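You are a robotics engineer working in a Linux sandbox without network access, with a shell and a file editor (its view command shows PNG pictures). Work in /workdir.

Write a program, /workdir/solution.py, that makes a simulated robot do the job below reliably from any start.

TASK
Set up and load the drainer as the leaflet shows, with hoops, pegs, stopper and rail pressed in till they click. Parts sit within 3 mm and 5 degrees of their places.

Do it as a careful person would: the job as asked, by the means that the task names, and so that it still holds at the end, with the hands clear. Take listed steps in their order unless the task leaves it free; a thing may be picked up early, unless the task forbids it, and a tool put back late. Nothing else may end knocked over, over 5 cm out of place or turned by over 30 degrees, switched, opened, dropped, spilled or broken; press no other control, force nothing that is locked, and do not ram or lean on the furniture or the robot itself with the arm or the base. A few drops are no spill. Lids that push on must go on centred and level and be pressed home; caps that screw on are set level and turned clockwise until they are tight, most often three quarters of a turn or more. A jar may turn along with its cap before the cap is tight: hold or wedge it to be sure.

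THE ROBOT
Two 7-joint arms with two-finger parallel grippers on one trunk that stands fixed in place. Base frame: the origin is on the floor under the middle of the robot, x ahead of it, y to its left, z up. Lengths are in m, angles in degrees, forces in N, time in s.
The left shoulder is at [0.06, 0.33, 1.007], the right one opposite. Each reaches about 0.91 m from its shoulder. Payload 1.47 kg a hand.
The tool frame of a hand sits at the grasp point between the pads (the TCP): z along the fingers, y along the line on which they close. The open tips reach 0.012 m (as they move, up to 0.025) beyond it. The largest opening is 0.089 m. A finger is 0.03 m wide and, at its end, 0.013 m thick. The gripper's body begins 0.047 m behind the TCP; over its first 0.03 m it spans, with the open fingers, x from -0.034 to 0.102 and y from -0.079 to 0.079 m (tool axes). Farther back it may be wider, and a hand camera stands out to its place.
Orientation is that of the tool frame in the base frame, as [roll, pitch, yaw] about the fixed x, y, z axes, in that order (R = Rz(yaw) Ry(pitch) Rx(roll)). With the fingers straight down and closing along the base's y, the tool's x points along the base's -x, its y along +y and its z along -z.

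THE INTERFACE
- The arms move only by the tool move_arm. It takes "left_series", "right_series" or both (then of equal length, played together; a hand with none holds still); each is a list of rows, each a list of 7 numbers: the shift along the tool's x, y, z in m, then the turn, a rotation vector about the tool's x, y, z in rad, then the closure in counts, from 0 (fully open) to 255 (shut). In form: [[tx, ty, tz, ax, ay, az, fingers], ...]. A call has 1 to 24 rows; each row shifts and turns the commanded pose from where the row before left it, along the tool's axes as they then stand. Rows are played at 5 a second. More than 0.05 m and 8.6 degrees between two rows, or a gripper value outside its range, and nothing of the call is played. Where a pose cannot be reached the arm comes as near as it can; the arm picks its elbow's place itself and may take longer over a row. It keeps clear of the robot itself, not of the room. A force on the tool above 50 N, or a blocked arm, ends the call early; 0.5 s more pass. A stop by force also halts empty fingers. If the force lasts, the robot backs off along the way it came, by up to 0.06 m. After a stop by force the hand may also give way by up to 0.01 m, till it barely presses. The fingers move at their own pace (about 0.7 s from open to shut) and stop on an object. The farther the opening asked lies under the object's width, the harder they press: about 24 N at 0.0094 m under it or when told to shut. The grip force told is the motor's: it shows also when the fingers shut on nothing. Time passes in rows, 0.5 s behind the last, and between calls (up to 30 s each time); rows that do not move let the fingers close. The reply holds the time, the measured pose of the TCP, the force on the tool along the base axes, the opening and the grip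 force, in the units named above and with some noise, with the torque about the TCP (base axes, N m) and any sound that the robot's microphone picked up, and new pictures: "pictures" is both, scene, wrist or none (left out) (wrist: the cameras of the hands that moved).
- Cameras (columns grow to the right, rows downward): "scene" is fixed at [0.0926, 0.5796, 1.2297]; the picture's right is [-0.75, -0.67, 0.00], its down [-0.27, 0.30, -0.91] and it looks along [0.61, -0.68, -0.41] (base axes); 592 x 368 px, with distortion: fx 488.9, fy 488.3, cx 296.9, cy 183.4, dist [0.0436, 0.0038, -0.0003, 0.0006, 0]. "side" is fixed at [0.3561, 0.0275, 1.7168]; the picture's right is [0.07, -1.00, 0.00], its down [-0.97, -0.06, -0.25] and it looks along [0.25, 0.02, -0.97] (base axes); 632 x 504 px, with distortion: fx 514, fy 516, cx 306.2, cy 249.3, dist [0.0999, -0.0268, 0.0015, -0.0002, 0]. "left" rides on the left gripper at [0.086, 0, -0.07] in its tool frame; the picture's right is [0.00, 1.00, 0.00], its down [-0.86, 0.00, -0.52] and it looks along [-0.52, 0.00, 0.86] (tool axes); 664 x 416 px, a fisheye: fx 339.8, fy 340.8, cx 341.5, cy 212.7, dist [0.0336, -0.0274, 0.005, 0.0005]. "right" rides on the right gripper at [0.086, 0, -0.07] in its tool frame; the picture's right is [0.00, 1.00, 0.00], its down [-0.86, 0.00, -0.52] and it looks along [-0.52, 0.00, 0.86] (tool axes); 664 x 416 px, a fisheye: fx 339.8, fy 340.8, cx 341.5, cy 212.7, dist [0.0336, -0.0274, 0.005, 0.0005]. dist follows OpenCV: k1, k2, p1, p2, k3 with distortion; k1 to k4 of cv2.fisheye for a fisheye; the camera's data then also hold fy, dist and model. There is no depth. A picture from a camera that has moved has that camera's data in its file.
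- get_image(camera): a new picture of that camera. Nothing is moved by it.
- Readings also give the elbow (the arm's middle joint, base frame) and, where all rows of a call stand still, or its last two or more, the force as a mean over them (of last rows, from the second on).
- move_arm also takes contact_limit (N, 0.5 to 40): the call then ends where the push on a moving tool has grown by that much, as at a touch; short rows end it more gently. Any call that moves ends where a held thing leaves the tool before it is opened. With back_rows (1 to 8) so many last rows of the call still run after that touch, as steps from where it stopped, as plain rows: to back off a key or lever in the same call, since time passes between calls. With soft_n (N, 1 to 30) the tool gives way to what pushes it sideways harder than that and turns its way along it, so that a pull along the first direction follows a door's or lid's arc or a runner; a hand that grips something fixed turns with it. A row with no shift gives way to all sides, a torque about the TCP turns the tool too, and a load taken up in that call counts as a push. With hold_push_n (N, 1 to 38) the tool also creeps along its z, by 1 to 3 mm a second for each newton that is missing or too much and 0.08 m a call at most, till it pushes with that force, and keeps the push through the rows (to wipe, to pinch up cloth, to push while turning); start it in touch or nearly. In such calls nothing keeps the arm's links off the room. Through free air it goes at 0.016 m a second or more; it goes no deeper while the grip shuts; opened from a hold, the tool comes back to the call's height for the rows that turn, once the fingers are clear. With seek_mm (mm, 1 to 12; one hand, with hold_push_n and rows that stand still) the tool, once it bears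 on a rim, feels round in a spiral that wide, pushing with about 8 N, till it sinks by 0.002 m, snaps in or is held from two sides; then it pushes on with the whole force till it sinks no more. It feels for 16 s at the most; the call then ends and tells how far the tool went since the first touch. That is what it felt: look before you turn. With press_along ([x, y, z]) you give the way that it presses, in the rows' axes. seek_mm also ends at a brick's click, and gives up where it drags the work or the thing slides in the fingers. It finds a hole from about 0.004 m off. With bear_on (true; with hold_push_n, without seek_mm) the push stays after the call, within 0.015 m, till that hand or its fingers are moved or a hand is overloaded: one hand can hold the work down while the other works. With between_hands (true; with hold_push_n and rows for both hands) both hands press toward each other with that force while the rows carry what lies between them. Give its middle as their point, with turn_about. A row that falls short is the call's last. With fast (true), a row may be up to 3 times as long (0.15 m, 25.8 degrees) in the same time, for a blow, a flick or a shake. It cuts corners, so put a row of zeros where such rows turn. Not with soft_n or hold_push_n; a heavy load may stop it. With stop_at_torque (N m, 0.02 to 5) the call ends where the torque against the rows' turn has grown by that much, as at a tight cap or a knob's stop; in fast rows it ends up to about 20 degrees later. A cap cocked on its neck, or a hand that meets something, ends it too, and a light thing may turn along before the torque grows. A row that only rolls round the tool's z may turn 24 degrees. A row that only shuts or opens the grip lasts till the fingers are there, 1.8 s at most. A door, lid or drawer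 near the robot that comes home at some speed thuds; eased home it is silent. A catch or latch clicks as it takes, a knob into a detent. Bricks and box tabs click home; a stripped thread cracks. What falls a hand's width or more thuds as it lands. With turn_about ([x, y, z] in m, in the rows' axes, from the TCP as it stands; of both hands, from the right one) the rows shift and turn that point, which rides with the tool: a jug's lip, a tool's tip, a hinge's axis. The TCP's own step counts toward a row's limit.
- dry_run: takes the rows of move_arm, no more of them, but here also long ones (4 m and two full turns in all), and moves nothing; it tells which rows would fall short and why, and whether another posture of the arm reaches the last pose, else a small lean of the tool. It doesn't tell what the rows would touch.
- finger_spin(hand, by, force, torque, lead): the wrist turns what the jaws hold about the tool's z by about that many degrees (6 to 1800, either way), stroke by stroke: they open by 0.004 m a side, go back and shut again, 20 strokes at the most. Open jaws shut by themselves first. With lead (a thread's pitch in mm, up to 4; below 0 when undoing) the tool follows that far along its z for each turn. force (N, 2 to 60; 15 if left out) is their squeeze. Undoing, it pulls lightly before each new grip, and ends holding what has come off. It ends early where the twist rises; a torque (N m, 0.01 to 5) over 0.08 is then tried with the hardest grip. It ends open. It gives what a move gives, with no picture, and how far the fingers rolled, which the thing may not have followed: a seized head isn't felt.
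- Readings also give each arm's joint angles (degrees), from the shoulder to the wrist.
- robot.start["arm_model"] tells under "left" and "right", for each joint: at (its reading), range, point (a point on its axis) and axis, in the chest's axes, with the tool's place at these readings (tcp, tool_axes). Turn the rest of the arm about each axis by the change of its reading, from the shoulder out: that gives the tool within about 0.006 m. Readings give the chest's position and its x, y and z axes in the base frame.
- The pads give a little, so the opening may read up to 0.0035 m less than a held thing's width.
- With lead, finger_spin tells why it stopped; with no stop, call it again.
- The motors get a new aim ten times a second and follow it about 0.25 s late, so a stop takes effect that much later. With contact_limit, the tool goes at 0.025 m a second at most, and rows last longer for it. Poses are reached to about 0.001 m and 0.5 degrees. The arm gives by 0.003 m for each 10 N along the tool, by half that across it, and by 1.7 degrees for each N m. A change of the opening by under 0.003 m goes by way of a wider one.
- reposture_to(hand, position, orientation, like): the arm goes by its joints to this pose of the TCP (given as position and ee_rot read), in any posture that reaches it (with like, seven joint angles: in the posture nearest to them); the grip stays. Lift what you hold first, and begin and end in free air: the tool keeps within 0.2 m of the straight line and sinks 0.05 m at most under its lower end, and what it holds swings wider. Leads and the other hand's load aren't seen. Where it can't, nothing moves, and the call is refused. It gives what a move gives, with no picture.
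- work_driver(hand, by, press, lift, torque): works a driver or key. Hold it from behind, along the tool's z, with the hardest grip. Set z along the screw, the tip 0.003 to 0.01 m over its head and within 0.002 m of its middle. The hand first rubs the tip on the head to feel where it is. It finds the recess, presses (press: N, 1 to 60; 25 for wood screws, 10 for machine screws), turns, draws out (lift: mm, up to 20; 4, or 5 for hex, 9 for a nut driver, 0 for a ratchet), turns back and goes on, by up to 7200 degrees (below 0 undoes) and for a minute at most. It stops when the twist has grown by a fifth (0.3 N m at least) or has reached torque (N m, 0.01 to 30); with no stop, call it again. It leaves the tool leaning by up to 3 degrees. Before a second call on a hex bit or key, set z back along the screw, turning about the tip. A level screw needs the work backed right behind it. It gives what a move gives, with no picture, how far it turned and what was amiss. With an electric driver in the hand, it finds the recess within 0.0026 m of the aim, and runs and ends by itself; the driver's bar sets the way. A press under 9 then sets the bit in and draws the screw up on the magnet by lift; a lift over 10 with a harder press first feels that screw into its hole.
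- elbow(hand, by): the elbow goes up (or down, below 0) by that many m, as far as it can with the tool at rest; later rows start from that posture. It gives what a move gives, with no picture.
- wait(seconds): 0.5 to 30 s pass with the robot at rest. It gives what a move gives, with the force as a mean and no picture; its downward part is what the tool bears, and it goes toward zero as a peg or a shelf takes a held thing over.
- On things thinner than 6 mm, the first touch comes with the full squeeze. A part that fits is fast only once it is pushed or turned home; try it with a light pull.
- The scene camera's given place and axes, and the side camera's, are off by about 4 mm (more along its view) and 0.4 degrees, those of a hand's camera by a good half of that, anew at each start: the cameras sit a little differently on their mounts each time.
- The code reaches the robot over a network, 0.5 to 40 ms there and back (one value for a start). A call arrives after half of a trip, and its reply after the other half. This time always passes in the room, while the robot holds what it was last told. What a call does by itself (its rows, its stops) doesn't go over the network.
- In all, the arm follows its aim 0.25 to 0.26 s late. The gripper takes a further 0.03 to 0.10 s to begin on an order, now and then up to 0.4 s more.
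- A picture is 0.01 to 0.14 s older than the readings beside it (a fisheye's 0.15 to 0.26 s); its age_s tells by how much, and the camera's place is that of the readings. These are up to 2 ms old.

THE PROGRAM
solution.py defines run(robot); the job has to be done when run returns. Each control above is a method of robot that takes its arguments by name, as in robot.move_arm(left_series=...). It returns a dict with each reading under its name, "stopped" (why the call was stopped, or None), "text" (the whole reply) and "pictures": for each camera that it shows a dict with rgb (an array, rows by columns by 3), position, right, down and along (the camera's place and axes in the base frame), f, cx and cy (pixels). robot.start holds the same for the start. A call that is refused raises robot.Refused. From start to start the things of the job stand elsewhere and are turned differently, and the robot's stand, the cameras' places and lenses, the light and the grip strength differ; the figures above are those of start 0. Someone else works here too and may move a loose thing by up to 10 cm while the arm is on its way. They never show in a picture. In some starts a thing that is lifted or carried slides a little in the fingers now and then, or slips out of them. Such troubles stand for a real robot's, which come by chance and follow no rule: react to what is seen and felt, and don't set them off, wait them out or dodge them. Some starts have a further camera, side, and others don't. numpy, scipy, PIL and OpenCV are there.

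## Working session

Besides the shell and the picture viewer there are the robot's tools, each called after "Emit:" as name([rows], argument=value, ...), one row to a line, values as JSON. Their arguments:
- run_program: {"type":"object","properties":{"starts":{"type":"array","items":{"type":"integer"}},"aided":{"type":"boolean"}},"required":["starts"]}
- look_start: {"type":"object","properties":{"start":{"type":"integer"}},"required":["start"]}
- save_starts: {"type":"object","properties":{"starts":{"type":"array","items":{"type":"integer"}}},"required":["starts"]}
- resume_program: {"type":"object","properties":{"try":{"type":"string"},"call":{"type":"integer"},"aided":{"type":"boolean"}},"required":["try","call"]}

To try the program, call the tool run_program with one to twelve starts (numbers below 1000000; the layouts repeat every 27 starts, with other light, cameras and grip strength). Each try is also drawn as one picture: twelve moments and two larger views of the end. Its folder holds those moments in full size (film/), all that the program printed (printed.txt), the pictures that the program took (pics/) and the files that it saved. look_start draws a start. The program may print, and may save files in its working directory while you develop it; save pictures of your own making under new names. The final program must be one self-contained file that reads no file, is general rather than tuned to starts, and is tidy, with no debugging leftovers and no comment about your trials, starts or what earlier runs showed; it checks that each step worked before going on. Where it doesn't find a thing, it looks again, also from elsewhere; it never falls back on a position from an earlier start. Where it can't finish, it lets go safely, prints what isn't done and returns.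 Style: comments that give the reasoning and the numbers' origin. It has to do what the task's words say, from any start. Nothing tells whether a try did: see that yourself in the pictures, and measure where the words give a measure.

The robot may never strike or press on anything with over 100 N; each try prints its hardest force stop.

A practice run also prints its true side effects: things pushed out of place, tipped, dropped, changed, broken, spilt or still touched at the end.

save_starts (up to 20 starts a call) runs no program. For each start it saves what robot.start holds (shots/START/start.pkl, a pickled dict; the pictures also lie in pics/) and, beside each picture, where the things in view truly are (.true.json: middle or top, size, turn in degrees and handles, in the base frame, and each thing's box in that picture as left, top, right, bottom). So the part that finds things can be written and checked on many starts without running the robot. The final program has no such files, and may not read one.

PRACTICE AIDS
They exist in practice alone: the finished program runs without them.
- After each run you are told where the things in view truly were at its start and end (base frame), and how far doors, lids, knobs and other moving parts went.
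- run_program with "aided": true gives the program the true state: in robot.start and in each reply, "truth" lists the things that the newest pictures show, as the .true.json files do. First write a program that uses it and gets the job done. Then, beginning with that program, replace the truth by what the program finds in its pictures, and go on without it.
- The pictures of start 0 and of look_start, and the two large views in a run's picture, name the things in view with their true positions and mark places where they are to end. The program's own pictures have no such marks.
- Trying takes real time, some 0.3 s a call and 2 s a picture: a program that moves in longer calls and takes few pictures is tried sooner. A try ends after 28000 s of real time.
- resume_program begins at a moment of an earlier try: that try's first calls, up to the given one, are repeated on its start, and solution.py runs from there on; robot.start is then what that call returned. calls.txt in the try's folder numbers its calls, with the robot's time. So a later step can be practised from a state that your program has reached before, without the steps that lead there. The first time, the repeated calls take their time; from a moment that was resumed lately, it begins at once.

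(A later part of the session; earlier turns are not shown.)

```bash
cd /workdir; cat src/5_moves.py
```

```text
# ---------------------------------------------------------------- planning and moving

DOWN = about(EX, 180)       # fingers down, camera on the far side
BACK_OFF, RISE = 0.025, 0.045   # the hand leaves a grip along its fingers, then upward
SPARE_TO_TAKE, SPARE_TO_LEAVE = (12 * MM, 7 * MM), 7 * MM    # opening beyond the part's width
# How far the finger tips reach past the gripped point, and what a shallow grip costs.
DEPTHS = [(12 * MM, 0), (9 * MM, 0.1), (6 * MM, 0.3), (4 * MM, 0.6), (3 * MM, 0.9), (2 * MM, 1.4)]


def hover_over(tool):
    return shifted(tool @ at(z=-BACK_OFF), RISE * EZ)


def aimed(eyes, target, headings):
    """Camera poses at the eyes that look at the target; the picture's top points to the heading."""
    along = unit(np.asarray(target) - eyes)
    right = unit(np.cross(along, spin(np.radians(headings)[..., None] * EZ)[..., 0]))
    return pose(np.stack(np.broadcast_arrays(right, np.cross(along, right), along), -1), eyes)


def unlike(views, target):
    """A dislike of the directions from which a target has been seen: one view tells little of depth."""
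    seen = unit(np.array([view.camera[:3, 3] for view in views]).reshape(-1, 3) - target)
    return lambda rays: 3 * np.sum((rays @ seen.T) ** 4, 1)


def effort(a, b):
    """What it costs to go from one posture to another; a quarter turn of one joint costs 0.4."""
    return 0.16 * np.sum((a - b) ** 2, -1)


class Grip:
    """A planned way to hold a thing: hold is the thing's pose in the tool frame."""

    def __init__(self, arm, hold, width, spare, posture, cost):
        self.arm, self.hold, self.width, self.spare = arm, hold, width, spare
        self.posture, self.cost = posture, cost


class Mover:
    """Moves the two arms among the things that are known."""

    def __init__(self, robot):
        self.robot, self.board = robot, None
        self.arms = [Arm(robot, side, self.listen) for side in ("left", "right")]
        self.things, self.room = [], []
        self.fast, self.shaken = set(), set()   # parts that have clicked, and that may have come loose again
        self.blocked = []                       # grips on the way to which the hand met something

    def listen(self, reply):
        """A snap is the held part going home, a pop some part coming loose."""
        heard = " ".join(text for text in reply["text"].splitlines() if text.startswith("heard"))
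        for sound in re.findall("snap|pop", heard):
            parts = self.suspects() if sound == "pop" else {arm.load for arm in self.arms}
            if sound == "snap":
                self.fast |= {part for part in parts if part and part.kind in CLICKING}
                self.shaken -= parts
            elif not parts & self.shaken:       # a suspect that was fast after all pops as it is gripped
                self.fast -= parts
                self.shaken |= parts

    def suspects(self):
        """The clicked parts that a hand may just have pushed, itself or through loose things; else the nearest."""
        clicked, found = self.fast | self.shaken, set()
        others = [thing for thing in self.things if thing.kind not in (TRAY, PARTS_BOARD)]
        pushers = [(arm.shape, arm.trail) for arm in self.arms]
        for shape, places in pushers:
            for thing in [t for t in others if gaps(shape, places, [t], 6 * MM).min() < 6 * MM]:
                others.remove(thing)
                if thing in clicked:
                    found.add(thing)
                else:
                    pushers.append((thing.shape, thing.pose[None]))
        return found or set(sorted(clicked, key=lambda part: min(
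            gaps(shape, places, [part], 1.0).min() for shape, places in pushers))[:1])

    def other(self, arm):
        return self.arms[arm is self.arms[0]]

    def obstacles(self, but=None):
        return [thing for thing in self.things + self.room if thing is not but]

    def route(self, arm, start, joints, goal, posture, hand, load=None, hold=None):
        """The lowest way up, across and down that is clear: its poses and postures, or None.

        On the way across the tool turns as it would if every joint went evenly
        to its new angle. That takes the way round that the joints' ranges allow.
        """
        step, turn, margin = (0.03, 6, 0.014) if load else (0.04, 7.5, 0.022)
        turns = arm.forward(np.linspace(joints, posture, 21))[0]
        count = int(max(apart(start, goal)[0] / step, 20 * apart(turns[:-1], turns[1:])[1].max() / turn)) + 2
        direct = pose(arm.forward(np.linspace(joints, posture, count))[0][:, :3, :3],
                      np.linspace(start[:3, 3], goal[:3, 3], count))
        direct[0], direct[-1] = start, goal
        obstacles = self.obstacles(load)
        for lift in (0, 0.02, 0.04, 0.06, 0.08, 0.10, 0.125, 0.15, 0.18, 0.22, 0.26):
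            across = direct.copy()
            across[:, 2, 3] = np.maximum(direct[:, 2, 3], direct[:, 2, 3].min() + lift)
            if gaps(hand, across, obstacles, margin).min() < margin:
                continue
            if load and gaps(load.shape, across @ hold, obstacles, margin).min() < margin:
                continue
            # The repeated poses at both corners keep the lagging arm from cutting them.
            path = np.concatenate([line(start, across[0], step, turn), across, across[-1:],
                                   line(across[-1], goal, step, turn)])
            track = arm.follow(path, joints)
            if track is None:
                return None
            if self.other(arm).load and arm.distance_to(self.other(arm), track) < 0:
                continue
            forearm = arm.balls(track)[:, :len(arm.FOREARM)].reshape(-1, 3)
            if all(t.shape.nearest(apply(inverse(t.pose), forearm), 0.08) >= 0.08 for t in obstacles):
                return path, track
        return None

    def make_way(self, arm, track):
        """Send the other arm away if this one would come within 3 cm of it."""
        if arm.distance_to(self.other(arm), track) < 0.03 and not self.other(arm).load:
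            self.park(self.other(arm))

    def follow_route(self, arm, path, track):
        self.make_way(arm, track)
        arm.move(path)

    def rest_pose(self, arm):
        """Before its own shoulder, well above the table and out of the other arm's way."""
        return at(0.42, np.sign(arm.pivots[0, 1]) * 0.42, 1.05) @ about(EY, -15) @ DOWN

    def park(self, arm):
        rest = self.rest_pose(arm)
        postures, strains = arm.postures(rest)
        way = self.route(arm, arm.pose, arm.joints, rest, postures[np.argmin(strains)], arm.shape)
        if way and arm.distance_to(self.other(arm), way[1]) > 0:
            arm.move(way[0])
        else:
            self.withdraw(arm)
            arm.reposture(rest, postures[np.argmin(strains)])

    def withdraw(self, arm):
        """Up and back toward the arm's place of rest, as far as it gets without turning the tool."""
        back, ways = pose(arm.aim[:3, :3], self.rest_pose(arm)[:3, 3]), []
        for height in (1.0, 0.97, 0.94, 0.91, 0.88):
            raised = shifted(arm.aim, max(height - arm.aim[2, 3], 0) * EZ)
            if not ways or gaps(arm.shape, line(raised, back), self.obstacles(), 0.02).min() >= 0.02:
                path = np.concatenate([line(arm.aim, raised), [raised], line(raised, back)])
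                ways.append([arm.aim, *path[:len(arm.track(path, arm.joints))]])
        way = min(ways, key=lambda way: round(apart(way[-1], back)[0], 2))
        if apart(arm.aim, way[-1])[0] > 0.02:
            arm.play(np.array(way[1:]))

    def gates(self, arm, goal, posture):
        """Where an empty hand can set out from to reach a pose in about the given posture: (pose, joints).

        Rows cannot set the elbow. If it is wrong where the arm stands, the arm
        must first move by its joints, which it may do only well above the table.
        """
        way = self.route(arm, arm.pose, arm.joints, goal, posture, arm.shape)
        if way and np.degrees(np.abs(way[1][-1] - posture)).max() < 25:
            yield arm.pose, arm.joints
        shoulder, partner = arm.pivots[0], self.other(arm)
        outward = shoulder + 0.48 * unit((goal[:3, 3] - shoulder) * (1, 1, 0))
        for x, y, _ in (outward, self.rest_pose(arm)[:3, 3], goal[:3, 3]):
            gate, joints = pose(goal[:3, :3], (x, y, max(goal[2, 3], 1.05))), posture
            for station in line(goal, gate):
                joints = arm.solve(station, joints, 4)[0]
            if (np.isfinite(arm.strain(joints)) and not (partner.load and arm.distance_to(partner, joints) < 0.06)
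                    and self.route(arm, gate, joints, goal, posture, arm.shape)):
                yield gate, joints

    def travel(self, arm, goal, posture):
        """Bring an empty hand to a pose, in about the given posture."""
        for gate, joints in self.gates(arm, goal, posture):
            if gate is not arm.pose:
                self.withdraw(arm)
                self.make_way(arm, np.linspace(arm.joints, joints, 20))
                if not arm.reposture(gate, joints):
                    continue
            way = self.route(arm, arm.pose, arm.joints, goal, posture, arm.shape)
            if way:
                return self.follow_route(arm, *way)
        raise Trouble(f"the {arm.side} arm finds no way")

    def clearance(self, tool, width, spare, thing):
        """How near the hand comes to other things at a grip: open on the way there, shut above it."""
        rises = np.array([0, 0.02, 0.045, 0.08])[:, None] * EZ
        way_in = np.concatenate([[tool @ at(z=-BACK_OFF / 2)], shifted(tool @ at(z=-BACK_OFF), rises)])
        obstacles, least = self.obstacles(thing), 8 * MM
        for opening, places in ((width + spare, tool[None]), (width, shifted(tool, rises)), (width + spare, way_in)):
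            if least > 0:
                least = gaps(hand_shape(round(opening / MM)), places, obstacles, least).min()
        return least

    def plan(self, thing, goals, lift, extra=0.0):
        """The best grip with which one arm can carry a thing to one of the goals, or None.

        lift is the offset from a goal at which the carrying ends; extra is a
        cost for each goal. Reach is worked out for all grips at once, the slower
        collision checks only for those that may still beat the best so far.
        """
        kind, options = thing.kind, []
        nominal = kind.frames @ at(z=-0.015)
        for arm in self.arms:
            first, before = arm.postures(thing.pose @ nominal)
            last, after = arm.postures(goals[:, None] @ nominal)
            costs = before[:, :, None] + after[:, :, None] + effort(first[:, :, None], last[:, :, None])
            costs = costs.reshape(*costs.shape[:2], -1)
            least = costs.min(-1) + kind.costs + np.reshape(extra, (-1, 1))
            for k, g in np.argwhere(np.isfinite(least)):
                i, j = divmod(np.argmin(costs[k, g]), len(arm.SEEDS))
                options.append((least[k, g], arm, goals[k], g, first[g, i], last[k, g, j]))
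        known = {}

        def squeeze(tool, width, spare):
            """What it costs to bring the hand that close to things; under 1 mm is too close."""
            key = (tool.round(4) + 0.0).tobytes(), width, spare
            if key not in known:
                tried = any(apart(tool, other)[0] < 0.01 and abs(tool[:3, 1] @ other[:3, 1]) > 0.93 for other in self.blocked)
                gap = 0 if tried else self.clearance(tool, width, spare, thing)
                known[key] = 1.5 * (1 - gap / (8 * MM)) ** 2 if gap > 1 * MM else np.inf
            return known[key]

        best, failures = None, 0
        for cost, arm, goal, g, first, last in sorted(options, key=lambda option: option[0]):
            bound, choice, width = best.cost - 0.05 if best else np.inf, None, kind.widths[g]
            if cost >= bound or failures > 25:
                break
            for (depth, shallow), (narrow, spare) in itertools.product(DEPTHS, enumerate(SPARE_TO_TAKE)):
                hold = at(z=tip_reach(width) - depth) @ inverse(kind.frames[g])
                total = cost + shallow + 0.4 * narrow
                if total < bound:
                    total += squeeze(thing.pose @ inverse(hold), width, spare)
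                if total < bound:
                    total += squeeze(goal @ inverse(hold), width, SPARE_TO_LEAVE)
                if total < bound and all(hand_shape(round((width + s) / MM)).nearest(apply(hold, kind.shape.points), MM)
                                         >= MM for s in (spare, SPARE_TO_LEAVE)):
                    bound, choice = total, Grip(arm, hold, width, spare, None, total)
            if choice:
                tool = thing.pose @ inverse(choice.hold)
                first = arm.solve(tool, first, 6)[0]
                approach = arm.follow(line(tool, hover_over(tool)), first)
                if approach is not None and self.carriage(arm, tool, first, thing, choice.hold, width, goal, last, lift):
                    choice.posture, best = approach[-1], choice
                else:
                    failures += 1
        return best

    def carriage(self, arm, tool, joints, thing, hold, width, goal, posture, lift):
        """The route of a held thing to its place above the goal, if the arm can also finish from there."""
        final = goal @ inverse(hold)
        above = shifted(final, lift)
        way = self.route(arm, tool, joints, above, arm.solve(above, posture, 8)[0],
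                         hand_shape(round(width / MM)), thing, hold)
        if way and arm.follow(np.concatenate([line(above, final), line(final, hover_over(final))]), way[1][-1]) is not None:
            return way
        return None

    def carry(self, arm, goals, lift):
        """Carry what the arm holds to above the easiest of the goals; gives that goal."""
        finals = goals @ inverse(arm.hold)
        postures, strains = arm.postures(finals)
        costs = strains + effort(postures, arm.joints)
        least, choice = np.inf, None
        for k, seed in zip(*np.unravel_index(np.argsort(costs, None), costs.shape)):
            if costs[k, seed] >= least:
                break
            gap = self.clearance(finals[k], arm.width, SPARE_TO_LEAVE, arm.load)
            total = costs[k, seed] + 1.5 * (1 - gap / (8 * MM)) ** 2
            way = gap > 0 and total < least and self.carriage(arm, arm.pose, arm.joints, arm.load, arm.hold,
                                                              arm.width, goals[k], postures[k, seed], lift)
            if way:
                least, choice = total, (goals[k], way)
        if not choice:
            raise Trouble(f"there is no way to carry the {arm.load.kind.name}")
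        self.follow_route(arm, *choice[1])
        return choice[0]

    def hands(self):
        return [(arm.shape, arm.pose) for arm in self.arms]

    def vantage(self, arm, points, but, dislike):
        """The best pose from which an arm's camera sees the points: (cost, tool, posture).

        dislike gives a cost for each direction in which the camera may stand.
        """
        target = points.mean(0)
        ways = [(about(EZ, heading) @ about(EY, slope))[:3, 2]
                for heading in range(0, 360, 20) for slope in (20, 40, 55, 70)]
        eyes = target + np.concatenate([np.array(ways) * distance for distance in (0.24, 0.30, 0.38)])
        tools = aimed(eyes[:, None], target, np.arange(0, 360, 45)).reshape(-1, 4, 4) @ inverse(arm.mount)
        tools = tools[tools[:, 2, 2] < -0.3]
        postures, strains = arm.postures(tools)
        costs = 0.5 * strains + effort(postures, arm.joints) + 0.4      # 0.4: for moving at all
        postures = np.vstack([arm.joints, postures[np.arange(len(tools)), costs.argmin(1)]])
        tools, costs = np.concatenate([[arm.pose], tools]), np.r_[0, costs.min(1)]
        rays = (tools @ arm.mount)[:, :3, 3] - target
        costs += (np.linalg.norm(rays, axis=1) / 0.27) ** 2 + dislike(unit(rays))
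        partner = self.other(arm)
        blockers = [(t.shape, t.pose) for t in self.things if t is not but]
        best = (np.inf, None, None)
        for i in np.argsort(costs):
            if costs[i] >= best[0]:
                break
            if partner.load and arm.distance_to(partner, postures[i]) < 0.025:
                continue
            if gaps(arm.shape, tools[i:i + 1], self.obstacles(), 0.03)[0] < 0.03:
                continue
            sight = Sight(arm, tools[i], [(arm.shape, tools[i]), (partner.shape, partner.pose)])
            total = costs[i] + 7 * (1 - sight.shows(points, blockers).mean())
            if total < best[0] and (i == 0 or any(self.gates(arm, tools[i], postures[i]))):
                best = (total, tools[i], postures[i])
        return best

    def look(self, *arms):
        """A picture from each of the arms. A still row first: a picture is up to 0.26 s old."""
        reply = self.robot.move_arm(pictures="wrist", **{a.side + "_series": [[0] * 6 + [a.closure]] for a in arms})
        for arm in self.arms:
            arm.read(reply)
        self.listen(reply)
        return [View(reply["pictures"][arm.side]["rgb"], arm, self.hands()) for arm in arms]
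```

```bash
cd /workdir; sed -n 1,300p src/6_job.py
```

```text
# ---------------------------------------------------------------- finding things

# Where the left camera stands, the point on the table that it looks at, and
# the heading of its picture's top; mirrored for the right. The headings differ
# so that an error in a camera's mount cannot pass for a shift of the base.
SURVEY = [((0.53, 0.10, 1.05), (0.66, 0.04), -140), ((0.75, 0.04, 1.05), (0.68, 0.02), -60),
          ((0.79, 0.27, 1.04), (0.72, 0.23), 0), ((0.60, 0.38, 1.06), (0.65, 0.28), 60)]
# Tall things first: once known, they explain what they hide and what looks like the others.
PARTS = [(SAUCERS, 2), (GLASSES, 2), (RAILS, 1), (HOOPS, 3), (CUPS, 1), (PEGS, 2), (DIVIDERS, 1), (STOPPERS, 1)]
GOOD_MATCH = 0.5            # a part in its true pose gets 0.6 to 0.9; its look-alikes seldom get 0.5
SURE_MATCH = 0.8
RESTING = doubt((3, 3, 1), (1, 1, 3)), 8    # how far off a guess is for a thing that stands square
LEVEL = 0.01                # the doubt in the tilt of what lies flat on the table


class Finder(Mover):
    """Finds the things, and keeps track of them."""

    def __init__(self, robot):
        super().__init__(robot)
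        self.holders = {}       # thing -> what it has been put into

    def all_of(self, kind):
        return [thing for thing in self.things if thing.kind is kind]

    def survey(self):
        """Find the base, calibrate both cameras on it, then find the board and the parts."""
        start = [View(self.robot.start["pictures"][arm.side]["rgb"], arm, self.hands()) for arm in self.arms]
        views = []
        for shift in (0, -0.08):
            for arm, side in zip(self.arms, (1, -1)):
                for eye, target, heading in SURVEY:
                    camera = aimed(np.add(eye, (shift, 0, -shift)) * (1, side, 1),
                                   (target[0], target[1] * side, 0.75), heading * side)
                    tool = camera @ inverse(arm.mount)
                    postures, strains = arm.postures(tool)
                    self.travel(arm, tool, postures[np.argmin(strains + effort(postures, arm.joints))])
                    views += self.look(arm)
            if self.calibrate(start, views):
                break
        else:
            raise Trouble("the base and the parts board are nowhere to be seen")
        corners = apply(self.board.pose, BOARD.corners)
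        search = Search(views, corners.min(0) - 0.06, corners.max(0) + 0.06, 2 * MM)
        for kind, count in PARTS:
            self.admit(self.candidates(kind, search, kind.stances[:1], (0, -BOARD_THICKNESS), count + 6, RESTING),
                       views, count)
        for kind, count in PARTS:
            for _ in range(count - len(self.all_of(kind))):
                # Not as it is usually laid out: have a closer look where its colour and edges are likeliest.
                guesses = search.guesses(kind, kind.stances, self.board.pose[2:3, 3])
                likeliest = next(filter(self.is_free, (Thing(kind, guess) for guess in guesses)), self.board)
                self.seek(kind, likeliest.middle)

    def calibrate(self, start, views):
        """The base is large and rich in edges, so it shows how the cameras really sit."""
        search, mounts = Search(views, (0.4, -0.6), (0.95, 0.6), 5 * MM), [arm.mount for arm in self.arms]
        for guess in search.guesses(TRAY, TRAY.stances, np.arange(0.70, 0.81, 0.01))[:5]:
            base = Thing(TRAY, guess)
            fit({base: doubt(6, (LEVEL, LEVEL, 2))}, views, [], 14)
            for window in (12, 5):
                found = fit({base: doubt(3, (LEVEL, LEVEL, 1))}, start + views, [], window, self.arms)
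            if match(found) > 0.6:
                boards = [Thing(PARTS_BOARD, guess) for guess in
                          search.guesses(PARTS_BOARD, [UPRIGHT], [base.pose[2, 3]])[:3]]
                self.board = max(boards, key=lambda board: match(
                    fit({board: doubt((5, 5, 0.05), (LEVEL, LEVEL, 1.5))}, views, [base], 14)))
                self.things, self.room = [base, self.board], [Thing(SURROUNDINGS, self.board.pose)]
                return True
            for arm, mount in zip(self.arms, mounts):
                arm.mount = mount
        return False

    def is_free(self, thing):
        """Whether a pose is possible: not inside the board, nor in or on the very spot of a known thing."""
        core, slab = apply(thing.pose, thing.kind.core), np.array([*BOARD_HALF, 100]) * MM
        corners = apply(inverse(self.board.pose) @ thing.pose, thing.shape.corners)
        return not (inside(corners, 5 * MM - slab, slab * (1, 1, 0) - 5 * MM).any()
                    or any(t.shape.nearest(apply(inverse(t.pose), core), MM) < -2 * MM
                           or t.kind is thing.kind and np.linalg.norm(t.middle - thing.middle) < 10 * MM
                           for t in self.things))

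    def merit(self, thing, views, *stages):
        """Fit a guess, in stages of (doubt, window); tells how well edges and colour bear it out, or 0."""
        for spread, window in stages:
            edges = match(fit({thing: spread}, views, self.things, window))
        colour = tint(thing, views, self.things)
        # A saucer's only colour is a thin blue rim.
        pale = colour < (0.12 if thing.kind is SAUCERS else 0.24)
        return 0 if pale or edges < GOOD_MATCH or not self.is_free(thing) else edges * np.sqrt(colour)

    def candidates(self, kind, search, stances, heights, count, *stages):
        """The likeliest things of a kind in a search, fitted: (merit, thing). Heights are mm above the board."""
        guesses = search.guesses(kind, stances, self.board.pose[2, 3] + np.array(heights) * MM)
        things = itertools.islice(filter(self.is_free, (Thing(kind, guess) for guess in guesses)), count)
        return [(self.merit(thing, search.views, *stages), thing) for thing in things]

    def admit(self, candidates, views, count):
        """Add up to count of the candidates to what is known, the best first; gives them."""
        added = []
        for merit, thing in sorted(candidates, key=lambda candidate: -candidate[0]):
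            if merit and len(added) < count and self.merit(thing, views, (doubt(0.7, 0.7), 4)):
                added.append(thing)
                self.things.append(thing)
        return added

    def identify(self, kind, views, spot):
        """Look for a thing in the views of a spot, however it may lie or lean; gives it, or None."""
        fine, coarse = (Search(views, spot - 0.15, spot + 0.15, cell) for cell in (2 * MM, 4 * MM))
        found = self.candidates(kind, fine, kind.stances, (-BOARD_THICKNESS, 0, FLOOR), 8, RESTING, (doubt(2, 3), 6))
        if max((merit for merit, _ in found), default=0) < 0.62:
            found += self.candidates(kind, coarse, kind.askew(), (-10, 2, 14, 30), 30, (doubt(6, 8), 18), (doubt(2, 3), 8))
        return (self.admit(found, views, 1) or [None])[0]

    def look_round(self, spot, count=3):
        """Pictures of a spot on the table from different sides, by the hands that are free."""
        points = spot + lattice((-0.07, 0, 0.07), (-0.07, 0, 0.07), (0,))
        points[:, 2] = self.board.pose[2, 3] + 0.03
        views = []
        for _ in range(count):
            choices = {arm: self.vantage(arm, points, None, unlike(views, spot)) for arm in self.arms if not arm.load}
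            arm = min(choices, key=lambda a: choices[a][0])
            if np.isfinite(choices[arm][0]):
                self.travel(arm, *choices[arm][1:])
                views += self.look(arm)
        return views

    def seek(self, kind, *likely):
        """Look for a thing: at the likely spots, then all along the board. Gives it, or None."""
        spots = apply(self.board.pose, lattice((0.27, 0, -0.27), (0.06, -0.08), (0,)))
        for spot in [*likely, *sorted(spots, key=lambda spot: sum(np.linalg.norm(spot - near) for near in likely))]:
            thing = self.identify(kind, self.look_round(spot), spot)
            if thing:
                return thing
        return None

    def put(self, thing, place):
        """Give a thing a new pose; what it holds goes along."""
        for part in [part for part, holder in self.holders.items() if holder is thing]:
            self.put(part, place @ inverse(thing.pose) @ part.pose)
        thing.pose = place

    def confirm(self, thing, views, guesses):
        """Refit a thing from each guess (pose, doubt, window); tells whether the views bear one out.

        The likeliest guess comes first. A bolder one can always be bent to fit
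        a little better, so it has to win by a clear margin: two readings at least.
        """
        first, best, needed = thing.pose, None, 0
        for thing.pose, spread, window in guesses:
            expected = length(traces([thing], views, self.things))
            found = fit({thing: spread}, views, self.things, window)
            score = match(found) + 0.2 * tint(thing, views, self.things)
            if match(found) > GOOD_MATCH and length(found) > 0.6 * expected and score > needed:
                best, needed = thing.pose, score + max(0.04, 2 / length(found))
                if match(found) > SURE_MATCH:
                    break
        thing.pose = first
        if best is not None:
            self.put(thing, best)
        return best is not None

    def still_there(self, thing, views):
        """Whether a thing rests about where it is thought to."""
        if thing.kind is TRAY:
            spreads = doubt((1.5, 1.5, 0.1), (LEVEL, LEVEL, 1)), doubt((6, 6, 0.1), (LEVEL, LEVEL, 4))
        else:
            spreads = doubt((1, 1, 0.4), (0.5, 0.5, 1.5)), doubt((5, 5, 1.5), (3, 3, 6))
        known = thing.pose
        guesses = [(known, spreads[0], 8), (known, spreads[1], 24)]
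        if thing in self.shaken:        # unclicked, it can lean by 7 degrees in its socket
            plumb = pose(spin(swing(known[:3, 2], EZ)) @ known[:3, :3], known[:3, 3])
            guesses += [(plumb @ about(EY, lean), doubt(1, 2), 12) for lean in (-7, 0, 7)]
        there = self.confirm(thing, views, guesses)
        # The survey's ten views place the base to 0.2 mm, two views only to 0.6 mm: a small change is their error.
        if thing.kind is TRAY and apart(known, thing.pose)[0] < 1.8 * MM and apart(known, thing.pose)[1] < 0.7:
            self.put(thing, known)
        return there

    def find_again(self, thing, *likely):
        """Look for a thing that is not where it should be."""
        parts = [part for part in self.holders if part is not thing and self.root(part) is thing]
        self.things = [t for t in self.things if t is not thing and t not in parts]
        self.holders.pop(thing, None)
        found = self.seek(thing.kind, thing.middle, *likely)
        if found:
            self.put(thing, found.pose)
            self.things[self.things.index(found)] = thing
            self.things += parts

    def root(self, thing):
        return self.root(self.holders[thing]) if thing in self.holders else thing

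    def audit(self, views, but):
        """Make sure that no loose thing in full view has been moved by someone else."""
        for thing in list(self.things):
            if thing in (but, self.board) or thing in self.holders:
                continue
            found = traces([thing], views, self.things)
            if length(found) > 10 and match(found) < 0.25 and not self.still_there(thing, views):
                self.find_again(thing)
                raise Trouble(f"the {thing.kind.name} was not where it had been")


# ---------------------------------------------------------------- the job

SEATED = 4 * MM     # nearer its seat than this, a part is in; on a rim it is 8 mm or more above


class Step:
    """One part to be put in its place.

    place is its pose in the frame of its holder. entry lists the offsets (mm)
    by which it gets there: at the first it is measured, well clear of
    everything, and from the last it goes straight down. within (mm) is how
    closely it must be aimed along the holder's x and y. It is let go when it
    bears or, if a release is given, that many mm above its seat.
    """

    def __init__(self, kind, holder, place, entry, within, release=-6):
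        self.kind, self.holder, self.place, self.clicks = kind, holder, place, kind in CLICKING
        self.entry, self.within, self.release = np.array(entry) * MM, np.array(within) * MM, release * MM
        self.part, self.failures = None, 0


def socket(kind, spot, depth):
    return Step(kind, TRAY, at(*np.array([*spot, FLOOR]) * MM), [(0, 0, depth + 16), (0, 0, depth + 3)], (0.6, 0.6))


def leaflet():
    """The leaflet's steps 2 to 9; step 1 is the base as it stands."""
    return ([socket(HOOPS, slot, 12) for slot in HOOP_SLOTS]
            + [socket(PEGS, spot, 12) for spot in PEG_SOCKETS]
            + [socket(STOPPERS, DRAIN, 8), socket(RAILS, RAIL_SLOT, 12)]
            # The hook has 1.5 mm of play either way, and the least sideways push on the top bar unclicks the
            # rail. So the cup comes down well off the bars and moves over last, with its 13 mm lip just above.
            + [Step(CUPS, RAILS, at(-21.5 * MM, 0, 27 * MM), [(-12, 0, 36), (-2.5, 0, 29), (-2.5, 0, 17), (0, 0, 16)], (0.35, 1)),
               # The divider must not bear on the cup's floor, for that pries at the rail.
               Step(DIVIDERS, CUPS, at(-5.5 * MM, 0, 4 * MM), [(0, 0, 100), (0, 0, 85)], (0.6, 0.3), release=3)]
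            # A saucer stands on the two ledges, its back 1.7 mm from a hoop. The one farther
            # from the pegs goes first, as the hand leans toward the pegs.
            + [Step(SAUCERS, TRAY, at((x - 7.3) * MM, 0, 81.4 * MM) @ about(EY, 90), [(0, 0, 82), (0, 0, 68)], (0.5, 1))
               for x in (-95, -65)]
            + [Step(GLASSES, TRAY, at(*np.array([*spot, FLOOR]) * MM), [(0, 0, 75), (0, 0, 18)], (0.7, 0.7))
               for spot in PEG_SOCKETS])


class Job(Finder):
    """Carries out the leaflet."""

    def __init__(self, robot):
        super().__init__(robot)
        self.steps = leaflet()

    def holder_of(self, step):
        holders = self.all_of(step.holder) or [self.seek(step.holder)]
        if not holders[0]:
            raise Trouble(f"the {step.holder.name} is nowhere to be seen")
        return holders[0]

    def goal_of(self, step):
        """The pose that the part is aimed at, and the holder's axes.

        The hanging cup leans a little and swings plumb as the divider goes in, so the aim is plumb under its mouth.
        """
        holder = self.holder_of(step)
        mouth = at(z=holder.shape.high[2])
        axes = spin(swing(holder.pose[:3, 2], EZ)) @ holder.pose[:3, :3]
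        return pose(axes, (holder.pose @ mouth)[:3, 3]) @ inverse(mouth) @ step.place, axes

    def fetch(self, thing, grip):
        """Look at the thing once more from close by, then grip it."""
        arm, planned = grip.arm, thing.pose
        self.travel(arm, hover_over(thing.pose @ inverse(grip.hold)), grip.posture)
        arm.jaws(grip.width + grip.spare)
        views = self.look(arm)
        if not self.still_there(thing, views):
            arm.jaws(1)
            self.find_again(thing)
            raise Trouble(f"the {thing.kind.name} was not where it had been")
        self.audit(views, thing)
        tool = thing.pose @ inverse(grip.hold)
        if thing.misfit(planned)[0] > 4 * MM or thing.misfit(planned)[1] > 6:
            raise Trouble(f"the {thing.kind.name} has shifted")
        touched = arm.feel(tool @ at(z=-BACK_OFF)) or arm.feel(tool @ at(z=-4 * MM)) or arm.steady(tool, np.eye(3) / (0.8 * MM, 0.8 * MM, 1.6 * MM))
        if touched and apart(arm.pose, tool)[0] > 2.5 * MM:
            self.blocked.append(tool)
            self.leave(arm)
            raise Trouble(f"the hand met something on its way to the {thing.kind.name}")
        arm.jaws(0)
        # The pads give, so the opening may read up to 3.5 mm under the part's width.
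        if not max(grip.width - 4 * MM, 1.2 * MM) < arm.width < grip.width + 3 * MM:
            arm.jaws(grip.width + grip.spare)
            self.leave(arm)
            raise Trouble(f"the fingers did not close well on the {thing.kind.name}")
        self.holders.pop(thing, None)
        arm.take(thing, grip.hold)
        # Holders are up to 8 mm deep and fit closely, so the thing is eased out.
```

```bash
cd /workdir; sed -n 300,600p src/6_job.py; cat dbg.py mk.py
```

```text
        # Holders are up to 8 mm deep and fit closely, so the thing is eased out.
        arm.move(line(arm.aim, shifted(arm.aim, 12 * MM * EZ), 4.1 * MM))

    def leave(self, arm):
        back = arm.pose @ at(z=-BACK_OFF)
        arm.move(np.concatenate([line(arm.pose, back, 9 * MM), line(back, shifted(back, RISE * EZ), 0.025)]))

    def watch(self, arm, tight=np.zeros(3)):
        """Bring the other arm to where its camera sees what this one holds; gives the arms that look.

        A slide or a turn between the pads shows best from along the line on which
        they close, and a holder that can move from across the way of the tight fit.
        """
        thing, observer = arm.load, self.other(arm)
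        points = apply(thing.pose, thing.shape.points[::len(thing.shape.points) // 60])
        cost, tool, posture = self.vantage(observer, points, thing,
                                           lambda rays: 4 * (1 - np.abs(rays @ arm.pose[:3, 1])) + 4 * (rays @ tight) ** 2)
        if np.isfinite(cost) and apart(observer.pose, tool)[0] > MM:
            self.travel(observer, tool, posture)
        return [arm, observer]

    def find_in_hand(self, arm, views):
        """Find out how the held thing sits; tells whether it could be made out.

        It can slide and turn between the pads, but they centre and square it
        better than a camera can see. Only a saucer's curved wall has some play.
        """
        thing, axes = arm.load, arm.pose[:3, :3]
        pads = arm.pose @ at(z=0.015)
        lever, play = thing.middle - pads[:3, 3], 0.7 if thing.kind is SAUCERS else 0.01
        near, far = (doubt((shift, play, shift), (play * turn, turn, play * turn), axes, lever)
                     for shift, turn in ((0.8, 1.0), (3, 4)))
        downhill = axes[2, 1] * axes[:, 1] - EZ
        slid = [shifted(pads @ about(EY, turn) @ inverse(pads) @ thing.pose, drop * MM * downhill)
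                for drop, turn in ((0, 0), (7, 0), (0, 9), (0, -9), (14, 0), (4, 20), (4, -20))]
        seen = (self.confirm(thing, views, [(thing.pose, near, 8)] + [(place, far, 18) for place in slid])
                or self.confirm(thing, views, [(thing.pose, doubt(3, 4, axes, lever), 18)]))
        arm.hold = inverse(arm.pose) @ thing.pose
        return seen

    def find_holder(self, step, views):
        """Make sure of the base and, for the divider, of the cup. The rail is where it has clicked."""
        holder = self.holder_of(step)
        for thing in dict.fromkeys((self.root(holder), holder)):
            if thing.kind is not RAILS and not self.still_there(thing, views):
                self.find_again(thing)
                raise Trouble(f"the {thing.kind.name} is not where it had been")

    def measure(self, arm, step, lookers):
        """Find the held thing in the fingers, and its holder."""
        views = self.look(*lookers)
        if not self.find_in_hand(arm, views):
            raise Trouble(f"the {step.kind.name} cannot be made out in the hand")
        self.find_holder(step, views)

    def height_left(self, arm, step):
        return arm.load.pose[2, 3] - self.goal_of(step)[0][2, 3]

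    def lower(self, arm, step, aside):
        """Aim the held thing, aside of its place the way it fits tightest, and let it down; tells whether it got in."""
        goal, axes = self.goal_of(step)
        final = shifted(arm.load.twin_of(goal) @ inverse(arm.hold), aside * axes[:, np.argmin(step.within)])
        for offset in step.entry[1:] @ axes.T:
            if arm.feel(shifted(final, offset + 2 * MM * EZ)):
                return False
        if arm.steady(shifted(final, offset), axes / (*step.within, 1.2 * MM)):
            return False
        # Short rows where it enters and where it lands, for the arm stops 0.25 s late.
        top, bottom = step.entry[-1, 2], step.release
        heights = top - np.r_[np.arange(1, 13, 0.9), np.arange(15, 120, 3.5)] * MM
        heights = np.r_[heights[heights > max(bottom, 5 * MM)], np.arange(bottom, 4.5 * MM, 1.2 * MM)[::-1]]
        arm.play(shifted(arm.aim, (heights[:, None] - top) * EZ), contact_limit=2.5 if step.clicks else 2)
        if step.clicks and self.height_left(arm, step) > SEATED:
            # It stands on the socket's rim. A harder push than this would turn it between the pads.
            arm.command(np.zeros((5, 6)), hold_push_n=4, seek_mm=3, press_along=(-arm.pose[2, :3]).tolist())
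        return self.height_left(arm, step) < max(SEATED, step.release + 2.5 * MM)

    def press(self, arm):
        """Press the held part home; tells whether it clicked. It takes 8 to 10 N, and slips at 20."""
        for force in (13, 18):
            if arm.load not in self.fast:
                arm.play(line(arm.aim, shifted(arm.aim, -0.028 * EZ), 2.5 * MM), contact_limit=force)
        return arm.load in self.fast

    def set_down(self, arm, step):
        """Set the held thing down in the place over which it is; gives the arms that saw it."""
        lookers = self.watch(arm, self.goal_of(step)[1][:, 1] * (step.holder is CUPS))
        for aside in (0, 0, 0.7, -0.7, 1.4, -1.4):
            self.measure(arm, step, lookers)
            above = arm.pose
            if self.lower(arm, step, aside * MM) and (self.press(arm) if step.clicks else not self.shaken):
                break
            arm.move(line(arm.aim, shifted(arm.aim, (above - arm.aim)[2, 3] * EZ), 0.01))
            arm.move(line(arm.aim, above, 0.01))
            if self.shaken and not step.clicks:
                raise Trouble(f"the {step.kind.name} has unclicked a part")
        else:
            raise Trouble(f"the {step.kind.name} will not go into its place")
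        self.holders[arm.load] = self.holder_of(step)
        arm.let_go(arm.width + SPARE_TO_LEAVE)
        self.leave(arm)
        return lookers

    def check(self, thing, step, views):
        """Measure a part in its place against the task's 3 mm and 5 degrees."""
        self.find_holder(step, views)
        holder = self.holder_of(step)
        goal = holder.pose @ step.place
        there = thing.twin_of(goal)
        guesses = [(there, doubt((1.5, 1.5, 0.7), 1.5), 8), (thing.pose, doubt(3, 3), 16), (there, doubt(6, 6), 24)]
        # A part that has clicked sits exactly on its seat, so it need only be seen there.
        seated = step.clicks and self.confirm(thing, views, [(there, doubt(0.4, 0.4), 8)])
        if not (seated or self.confirm(thing, views, guesses)):
            self.find_again(thing)
            raise Trouble(f"the {thing.kind.name} is not where it was put")
        distance, angle = thing.misfit(goal)
        if distance > 3 * MM or angle > 5:
            raise Trouble(f"the {thing.kind.name} is {distance / MM:.1f} mm and {angle:.0f} degrees off its place")
        step.part = thing
        if step.clicks:
            thing.pose = goal
        print(f"{thing.kind.name}: in place, {distance / MM:.1f} mm and {angle:.1f} degrees off")

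    def free_places(self, thing, count):
        """Poses in which a thing can rest on the board with the most room round it. A saucer needs its rack."""
        if thing.kind is SAUCERS:
            racks = self.board.pose @ pose(place=lattice(SAUCER_RACKS, (60,), (0,)) * MM) @ SAUCERS.stances[0]
            return np.array([rack @ twin for rack in racks for twin in SAUCERS.twins if not any(
                t is not thing and np.linalg.norm(t.middle - apply(rack, SAUCER.middle)) < 0.03 for t in self.things)])
        spots = self.board.pose @ pose(place=lattice(np.arange(-0.26, 0.27, 0.02), np.arange(-0.08, 0.03, 0.02), (0,)))
        points = np.vstack([apply(t.pose, t.shape.points) for t in self.things if t is not thing])
        points = points[points[:, 2] > self.board.pose[2, 3] + 3 * MM]
        room = np.array([np.linalg.norm(points[:, :2] - spot[:2, 3], axis=1).min() for spot in spots])
        places = []
        for _ in range(count):
            spot = spots[np.argmax(room)]
            room[apart(spots, spot)[0] < 0.08] = 0
            stances = thing.kind.stances[:1 if thing.kind in (CUPS, GLASSES) else 2]
            places += [spot @ about(EZ, heading) @ stance for stance in stances for heading in range(0, 360, 30)]
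        places, others = np.array(places), [t for t in self.obstacles(thing)]
        return places[gaps(thing.shape, shifted(places, 5 * MM * EZ), others, 4 * MM) >= 4 * MM]

    def pick_up(self, step):
        """Take the part for a step in a grip that will do for its place; gives the arm, if it holds it."""
        goal, axes = self.goal_of(step)
        loose = [t for t in self.all_of(step.kind) if all(t is not s.part for s in self.steps)] or [self.seek(step.kind)]
        if not loose[0]:
            raise Trouble(f"no {step.kind.name} is to be seen")
        loose = [t for t in loose if t.misfit(goal)[0] < 0.02] or loose     # one that is there already goes first
        plans = {thing: self.plan(thing, goal @ step.kind.twins, axes @ step.entry[0]) for thing in loose}
        plans = {thing: grip for thing, grip in plans.items() if grip}
        if not plans:
            return self.turn_round(loose[0], step)
        thing = min(plans, key=lambda t: plans[t].cost)
        self.fetch(thing, plans[thing])
        return plans[thing].arm

    def in_the_way(self, step):
        """What later steps have put on or against the place of this one, in their order."""
        later = dict.fromkeys(s.kind for s in self.steps[self.steps.index(step):] if not (s.clicks or s.kind is step.kind))
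        pile = [Thing(step.kind, self.goal_of(step)[0])]
        for thing in [t for kind in later for t in self.all_of(kind) if t in self.holders]:
            if gaps(thing.shape, thing.pose[None], pile, 0.012)[0] < 0.012:
                pile.append(thing)
        return pile[1:]

    def take_away(self, thing):
        """Take a loaded part off the drainer again. An unclicked part leans under it, so both are found anew."""
        views = self.look_round(thing.middle, 2)
        for part in [*self.shaken, *(t for t in self.all_of(CUPS) if t in self.holders), thing]:
            self.still_there(part, views)
        self.move_aside(thing, self.free_places(thing, 3))

    def do(self, step):
        """One try at a step."""
        arm, pile = next((arm for arm in self.arms if arm.load), None), self.in_the_way(step)
        if arm and (pile or arm.load.kind is not step.kind):
            return self.lay_down(arm, self.free_places(arm.load, 3))
        if pile:
            return self.take_away(pile[-1])
        arm = arm or self.pick_up(step)
        if not arm:
            return
        thing, (goal, axes) = arm.load, self.goal_of(step)
        self.carry(arm, goal @ step.kind.twins, axes @ step.entry[0])
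        lookers = self.set_down(arm, step)
        views = self.look(*lookers)
        if thing in self.shaken or self.shaken and not step.clicks:
            raise Trouble("a part came unclicked as the fingers opened")
        self.check(thing, step, views)

    def turn_round(self, thing, step):
        """No single grip serves both ends: lay the thing down so that one does."""
        goal, axes = self.goal_of(step)
        places, lies, extra = self.free_places(thing, 2), thing.pose, []
        for thing.pose in places:
            onward = self.plan(thing, goal @ step.kind.twins, axes @ step.entry[0])
            extra.append(onward.cost if onward else np.inf)
        thing.pose, extra = lies, np.array(extra)
        good = extra < extra.min(initial=np.inf) + 2
        self.move_aside(thing, places[good], extra[good])

    def move_aside(self, thing, places, extra=0.0):
        grip = len(places) and self.plan(thing, places, self.lift_for(thing), extra)
        if not grip:
            raise Trouble(f"no grip on the {thing.kind.name} is within reach")
        self.fetch(thing, grip)
        self.lay_down(grip.arm, places)

    def lift_for(self, thing):
        """How far above the board a carry ends; a saucer must clear its 65 mm rack."""
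        return (0.085 if thing.kind is SAUCERS else 0.025) * EZ

    def lay_down(self, arm, places):
        """Put the held thing on the board, in the easiest of the places."""
        thing, lift = arm.load, self.lift_for(arm.load)
        place = self.carry(arm, places, lift)
        self.find_in_hand(arm, self.look(*self.watch(arm)))
        final = thing.twin_of(place) @ inverse(arm.hold)
        arm.steady(shifted(final, lift - 0.012 * EZ), np.eye(3) / (0.6 * MM, 0.6 * MM, 2 * MM))
        arm.feel(shifted(final, 6 * MM * EZ)) or arm.play(line(arm.aim, shifted(final, -0.01 * EZ), 1.5 * MM), contact_limit=2.5)
        arm.let_go(arm.width + SPARE_TO_LEAVE)
        self.leave(arm)

    def recover(self, patience):
        """Find what a hand has lost, and lay down what it has held through more troubles than patience."""
        for arm in self.arms:
            thing = arm.load
            if thing and arm.has_lost_it():
                arm.let_go(arm.width)
                arm.play(line(arm.aim, shifted(arm.aim, 0.05 * EZ)))
                self.find_again(thing, arm.taken_from)
            elif thing and arm.troubles > patience:
                self.lay_down(arm, self.free_places(thing, 3))

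    def next_step(self):
        """The first step whose part is not, or no longer, in its place."""
        for step in self.steps:
            if step.part in self.shaken or step.part not in self.holders:
                step.part = None
        return next((step for step in self.steps if not step.part), None)

    def work(self):
        self.survey()
        for _ in range(6 * len(self.steps)):
            step = self.next_step()
            if not step or step.failures > 7:
                return
            try:
                self.recover(1)
                self.do(step)
            except Trouble as trouble:
                print(f"{step.kind.name}: {trouble}")
                step.failures += 1
                for arm in self.arms:
                    arm.troubles += 1

    def finish(self):
        self.recover(-1)
        for arm in self.arms:
            self.park(arm)


def run(robot):
    job = Job(robot)
    for stage in (job.work, job.finish):
        try:
            stage()
        except Trouble as trouble:
            print(trouble)
    undone = [step.kind.name for step in job.steps if not step.part]
    print("Not done: " + ", ".join(undone) if undone else "The drainer is set up and loaded.")


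# ======== development harness (not part of the final program)
import pickle, time, traceback, os
np.set_printoptions(precision=2, suppress=True, linewidth=220)
LOG = open('log.txt', 'w', buffering=1)
def log(*a): print(*a, file=LOG)
KINDS = {k.name: k for k in (TRAY, PARTS_BOARD, SURROUNDINGS, HOOPS, PEGS, STOPPERS, RAILS, CUPS, DIVIDERS, SAUCERS, GLASSES)}
TRUE = {'drainer base': 'base', 'saucer hoop': 'hoop', 'orange peg': 'peg', 'black drain stopper': 'stopper', 'steel rail': 'rail',
        'hooked cutlery cup': 'cup', 'cup divider': 'divider', 'saucer': 'saucer', 'amber tea glass': 'glass'}
class Enough(Exception): pass
class Spy:
    def __init__(s, robot):
        s.r, s.start, s.Refused, s.n, s.t, s.truth, s.last = robot, robot.start, robot.Refused, 0, 0, None, None
    def __getattr__(s, name):
        def call(**kw):
            s.n += 1
            if s.t > LIMIT: raise Enough()
            try: r = getattr(s.r, name)(**kw)
            except s.Refused as e:
                log('  #%d %s REFUSED %s' % (s.n, name, e)); raise
            s.t = r.get('time_s', s.t); s.last = r
            if r.get('pictures'): s.truth = r.get('truth')
            h = kw.get('hand') or ('left' if 'left_series' in kw else 'right')
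            opt = {k: (np.round(v, 2).tolist()) for k, v in kw.items() if k in ('contact_limit', 'hold_push_n', 'seek_mm', 'soft_n')}
            e = ''
            if name == 'move_arm' and not r['stopped']:
                rows = np.array(kw[h + '_series']); A = functools.reduce(np.matmul, pose(spin(rows[:, 3:6]), rows[:, :3]), JOB[0].arms[h == 'right'].aim)
                e = 'e%s' % ((r[h + '_position'] - A[:3, 3]) * 1e3).round(1)
            stop = r['stopped'] or ''
            if 'changed by as much' in stop: stop = 'TOUCH' + stop.split()[3]
            log('  #%d t%.0f %s n%d %s p%s %s F%s w%.1f %s %s' % (s.n, s.t, h[0] + ('' if name == 'move_arm' else ' ' + name), len(kw.get(h + '_series', ())), ' '.join(k[0] + str(v) for k, v in opt.items()), (np.array(r[h + '_position']) * 1e3).round(1), e,
                np.array(r[h + '_contact_force']).round().astype(int), r[h + '_gripper_width'] * 1e3, stop[:110], ' '.join(l for l in r['text'].splitlines() if l.startswith(('heard', 'note', 'seek')))))
            return r
        return call
def err(job, thing):
    T = [t for t in (job.robot.truth or []) if TRUE.get(t['name']) == thing.kind.name]
    if not T: return ''
    t = min(T, key=lambda t: np.linalg.norm(thing.middle - t['centre']))
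    return 'err%s tilt %.1f/%s' % (((thing.middle - t['centre']) * 1e3).round(1), angle_between(thing.pose[:3, 2], EZ), t.get('tilt', 0))
def state(job):
    ix = lambda t: job.things.index(t) if t in job.things else None
    return dict(n=job.robot.n, things=[(t.kind.name, t.pose) for t in job.things], room=[t.pose for t in job.room],
                holders=[(ix(a), ix(b)) for a, b in job.holders.items()], parts=[ix(s.part) for s in job.steps], fast=[ix(t) for t in job.fast], shaken=[ix(t) for t in job.shaken],
                arms=[dict(mount=a.mount, closure=a.closure, load=ix(a.load), hold=a.hold, gripped=getattr(a, 'gripped', 0), pose=a.pose, aim=a.aim, joints=a.joints, width=a.width) for a in job.arms])
def restore(job, S):
    job.things = [Thing(KINDS[k], p) for k, p in S['things']]; job.room = [Thing(SURROUNDINGS, p) for p in S['room']]
    get = lambda i: None if i is None else job.things[i]
    job.board = (job.all_of(PARTS_BOARD) or [None])[0]; job.holders = {get(a): get(b) for a, b in S['holders'] if a is not None and b is not None}
    for s, i in zip(job.steps, S['parts']): s.part = get(i)
    job.fast = {get(i) for i in S.get('fast', [i for i in S['parts'] if i is not None and get(i).kind in CLICKING])}; job.shaken = {get(i) for i in S.get('shaken', [])}
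    for a, d in zip(job.arms, S['arms']): a.__dict__.update(d); a.load = get(d['load'])
def wrap(cls, name, before=None, after=None):
    old = getattr(cls, name)
    def new(s, *a, **k):
        if before: before(s, *a)
        t0 = time.process_time(); r = old(s, *a, **k)
        if after: after(s, r, time.process_time() - t0, *a)
        return r
    setattr(cls, name, new)
def _look(job, views, dt, *arms):
    pickle.dump(dict(state=state(job), truth=job.robot.truth, views=[(v.arm.side, cv2.imencode('.png', job.robot.last['pictures'][v.arm.side]['rgb'])[1]) for v in views]),
                open('look%03d.pkl' % job.robot.n, 'wb'))
wrap(Mover, 'look', after=_look)
def _conf(job, r, dt, thing, views, guesses):
    if views and job.robot.n > 0 and thing in job.things:
        F = traces([thing], views, job.things)
        log('      %s %s match %.2f tint %.2f n%s moved %s %.1fdeg %s cpu %.1f' % ('fit' if r else 'NOFIT', thing.kind.name, match(F), tint(thing, views, job.things), [round(f.weight.sum()) for f in F], ((thing.middle - apply(guesses[0][0], thing.shape.middle)) * 1e3).round(1), apart(guesses[0][0], thing.pose)[1], err(job, thing), dt))
wrap(Finder, 'confirm', after=_conf)
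_fit = fit
def fit(doubts, views, scene, window=10, arms=()):
    first = {t: t.middle for t in doubts}; R = {t: t.pose for t in doubts}; found = _fit(doubts, views, scene, window, arms)
    if arms:
        for t in doubts: log('      fit %s w%d match %.2f n%s moved %s %.1fdeg %s' % (t.kind.name, window, match(found), [round(f.weight.sum()) for f in found], ((t.middle - first[t]) * 1e3).round(1), apart(R[t], t.pose)[1], err(JOB[0], t)))
    return found
VERBOSE, JOB = [True], [None]
def quiet(*a): VERBOSE[0] = False
def loud(job, r, dt, *a):
    VERBOSE[0] = True
    if isinstance(r, list):
        for t in r: log('   found', t.kind.name, (t.middle * 1e3).round(1), err(job, t), 'cpu %.1f' % dt)
        if not r: log('   no', a[0].name, 'cpu %.1f' % dt)
def _admit(job, r, dt, cands, views, count):
    log('   admit', cands[0][1].kind.name if cands else '', np.sort([m for m, t in cands])[::-1][:5], *['%s %s' % ((t.middle * 1e3).round(1), err(job, t)) for t in r])
wrap(Finder, 'admit', after=_admit)
def _do(job, step):
    pickle.dump(state(job), open('state%03d.pkl' % job.robot.n, 'wb')); log('== step', job.steps.index(step), step.kind.name, 'call', job.robot.n, 't%.0f' % job.robot.t)
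wrap(Job, 'do', _do)
wrap(Job, 'fetch', lambda job, thing, g: log('   fetch %s %s cost %.1f w%.0f+%.0f z%s x%s' % (thing.kind.name, g.arm.side, g.cost, g.width * 1e3, g.spare * 1e3, (thing.pose @ inverse(g.hold))[:3, 2], (thing.pose @ inverse(g.hold))[:3, 0])))
wrap(Job, 'lower', after=lambda job, r, dt, arm, step, *a: log('   lower', r, 'left %.1f' % (job.height_left(arm, step) * 1e3)))
wrap(Job, 'watch', after=lambda job, r, dt, arm, *a: log('   watch', len(r), (r[-1].pose @ r[-1].mount)[:3, 3] - arm.load.middle, 'cpu %.1f' % dt))
wrap(Mover, 'suspects', after=lambda job, r, dt: log('   suspects', [(t.kind.name, (t.middle * 1e3).round()) for t in r]))
wrap(Mover, 'plan', after=lambda job, r, dt, t, *a: dt > 4 and log('   plan', t.kind.name, r and round(r.cost, 1), 'cpu %.0f' % dt))
wrap(Job, 'press', after=lambda job, r, dt, *a: log('   press', r))
_print = print
def print(*a, **k):
    _print(*a, **k)
    if 'file' not in k: _print('>>', *a, file=LOG)
_run = run
_init = Job.__init__
def _new_init(job, robot):
    JOB[0] = job
    if RESUME:
        now = robot.start; robot.start = pickle.load(open(RESUME[0] + '/start.pkl', 'rb')); _init(job, robot)
        S = pickle.load(open(RESUME[0] + '/state%03d.pkl' % RESUME[1], 'rb')); restore(job, S); robot.n = S['n']
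        for a, d in zip(job.arms, S['arms']): a.read(now); a.aim = d.get('aim', a.pose)
        job.survey = lambda: None
    else: _init(job, robot)
    only = ONLY
    if PER: only = PER[min(PER, key=lambda k: np.abs(np.array(k) - robot.start['left_position']).sum())]
    if only: job.steps[:] = [job.steps[i] for i in only]
    pickle.dump(robot.start, open('start.pkl', 'wb'))
Job.__init__ = _new_init
def run(robot):
    try: _run(Spy(robot))
    except Enough: log('ENOUGH')
    except Exception:
        log(traceback.format_exc()); raise
    log('cpu %.0f' % time.process_time())
import sys,glob,os
src=''.join(open(f).read() for f in sorted(glob.glob('/workdir/src/[0-9]_*.py')))
if len(sys.argv)>1 and sys.argv[1]=='final': pass
else:
    src+=open('/workdir/dbg.py').read()
    src+='\nONLY=[%s]'%os.environ.get('ONLY','')
    import pickle
    per={tuple(pickle.load(open('/workdir/shots/%s/start.pkl'%p.split(':')[0],'rb'))['left_position']):eval('[%s]'%p.split(':')[1]) for p in os.environ.get('PER','').split()}
    src+='\nPER=%r'%per
    src+='\nLIMIT=%s'%os.environ.get('LIMIT','1500')
    src+='\nRESUME=%r\n'%((('/workdir/runs/'+sys.argv[1],int(sys.argv[2])) if len(sys.argv)>2 else None),)
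    if os.environ.get('EXP'): src+=open('/workdir/'+os.environ['EXP']).read()
compile(src,'s','exec'); open('/workdir/solution.py','w').write(src)
```

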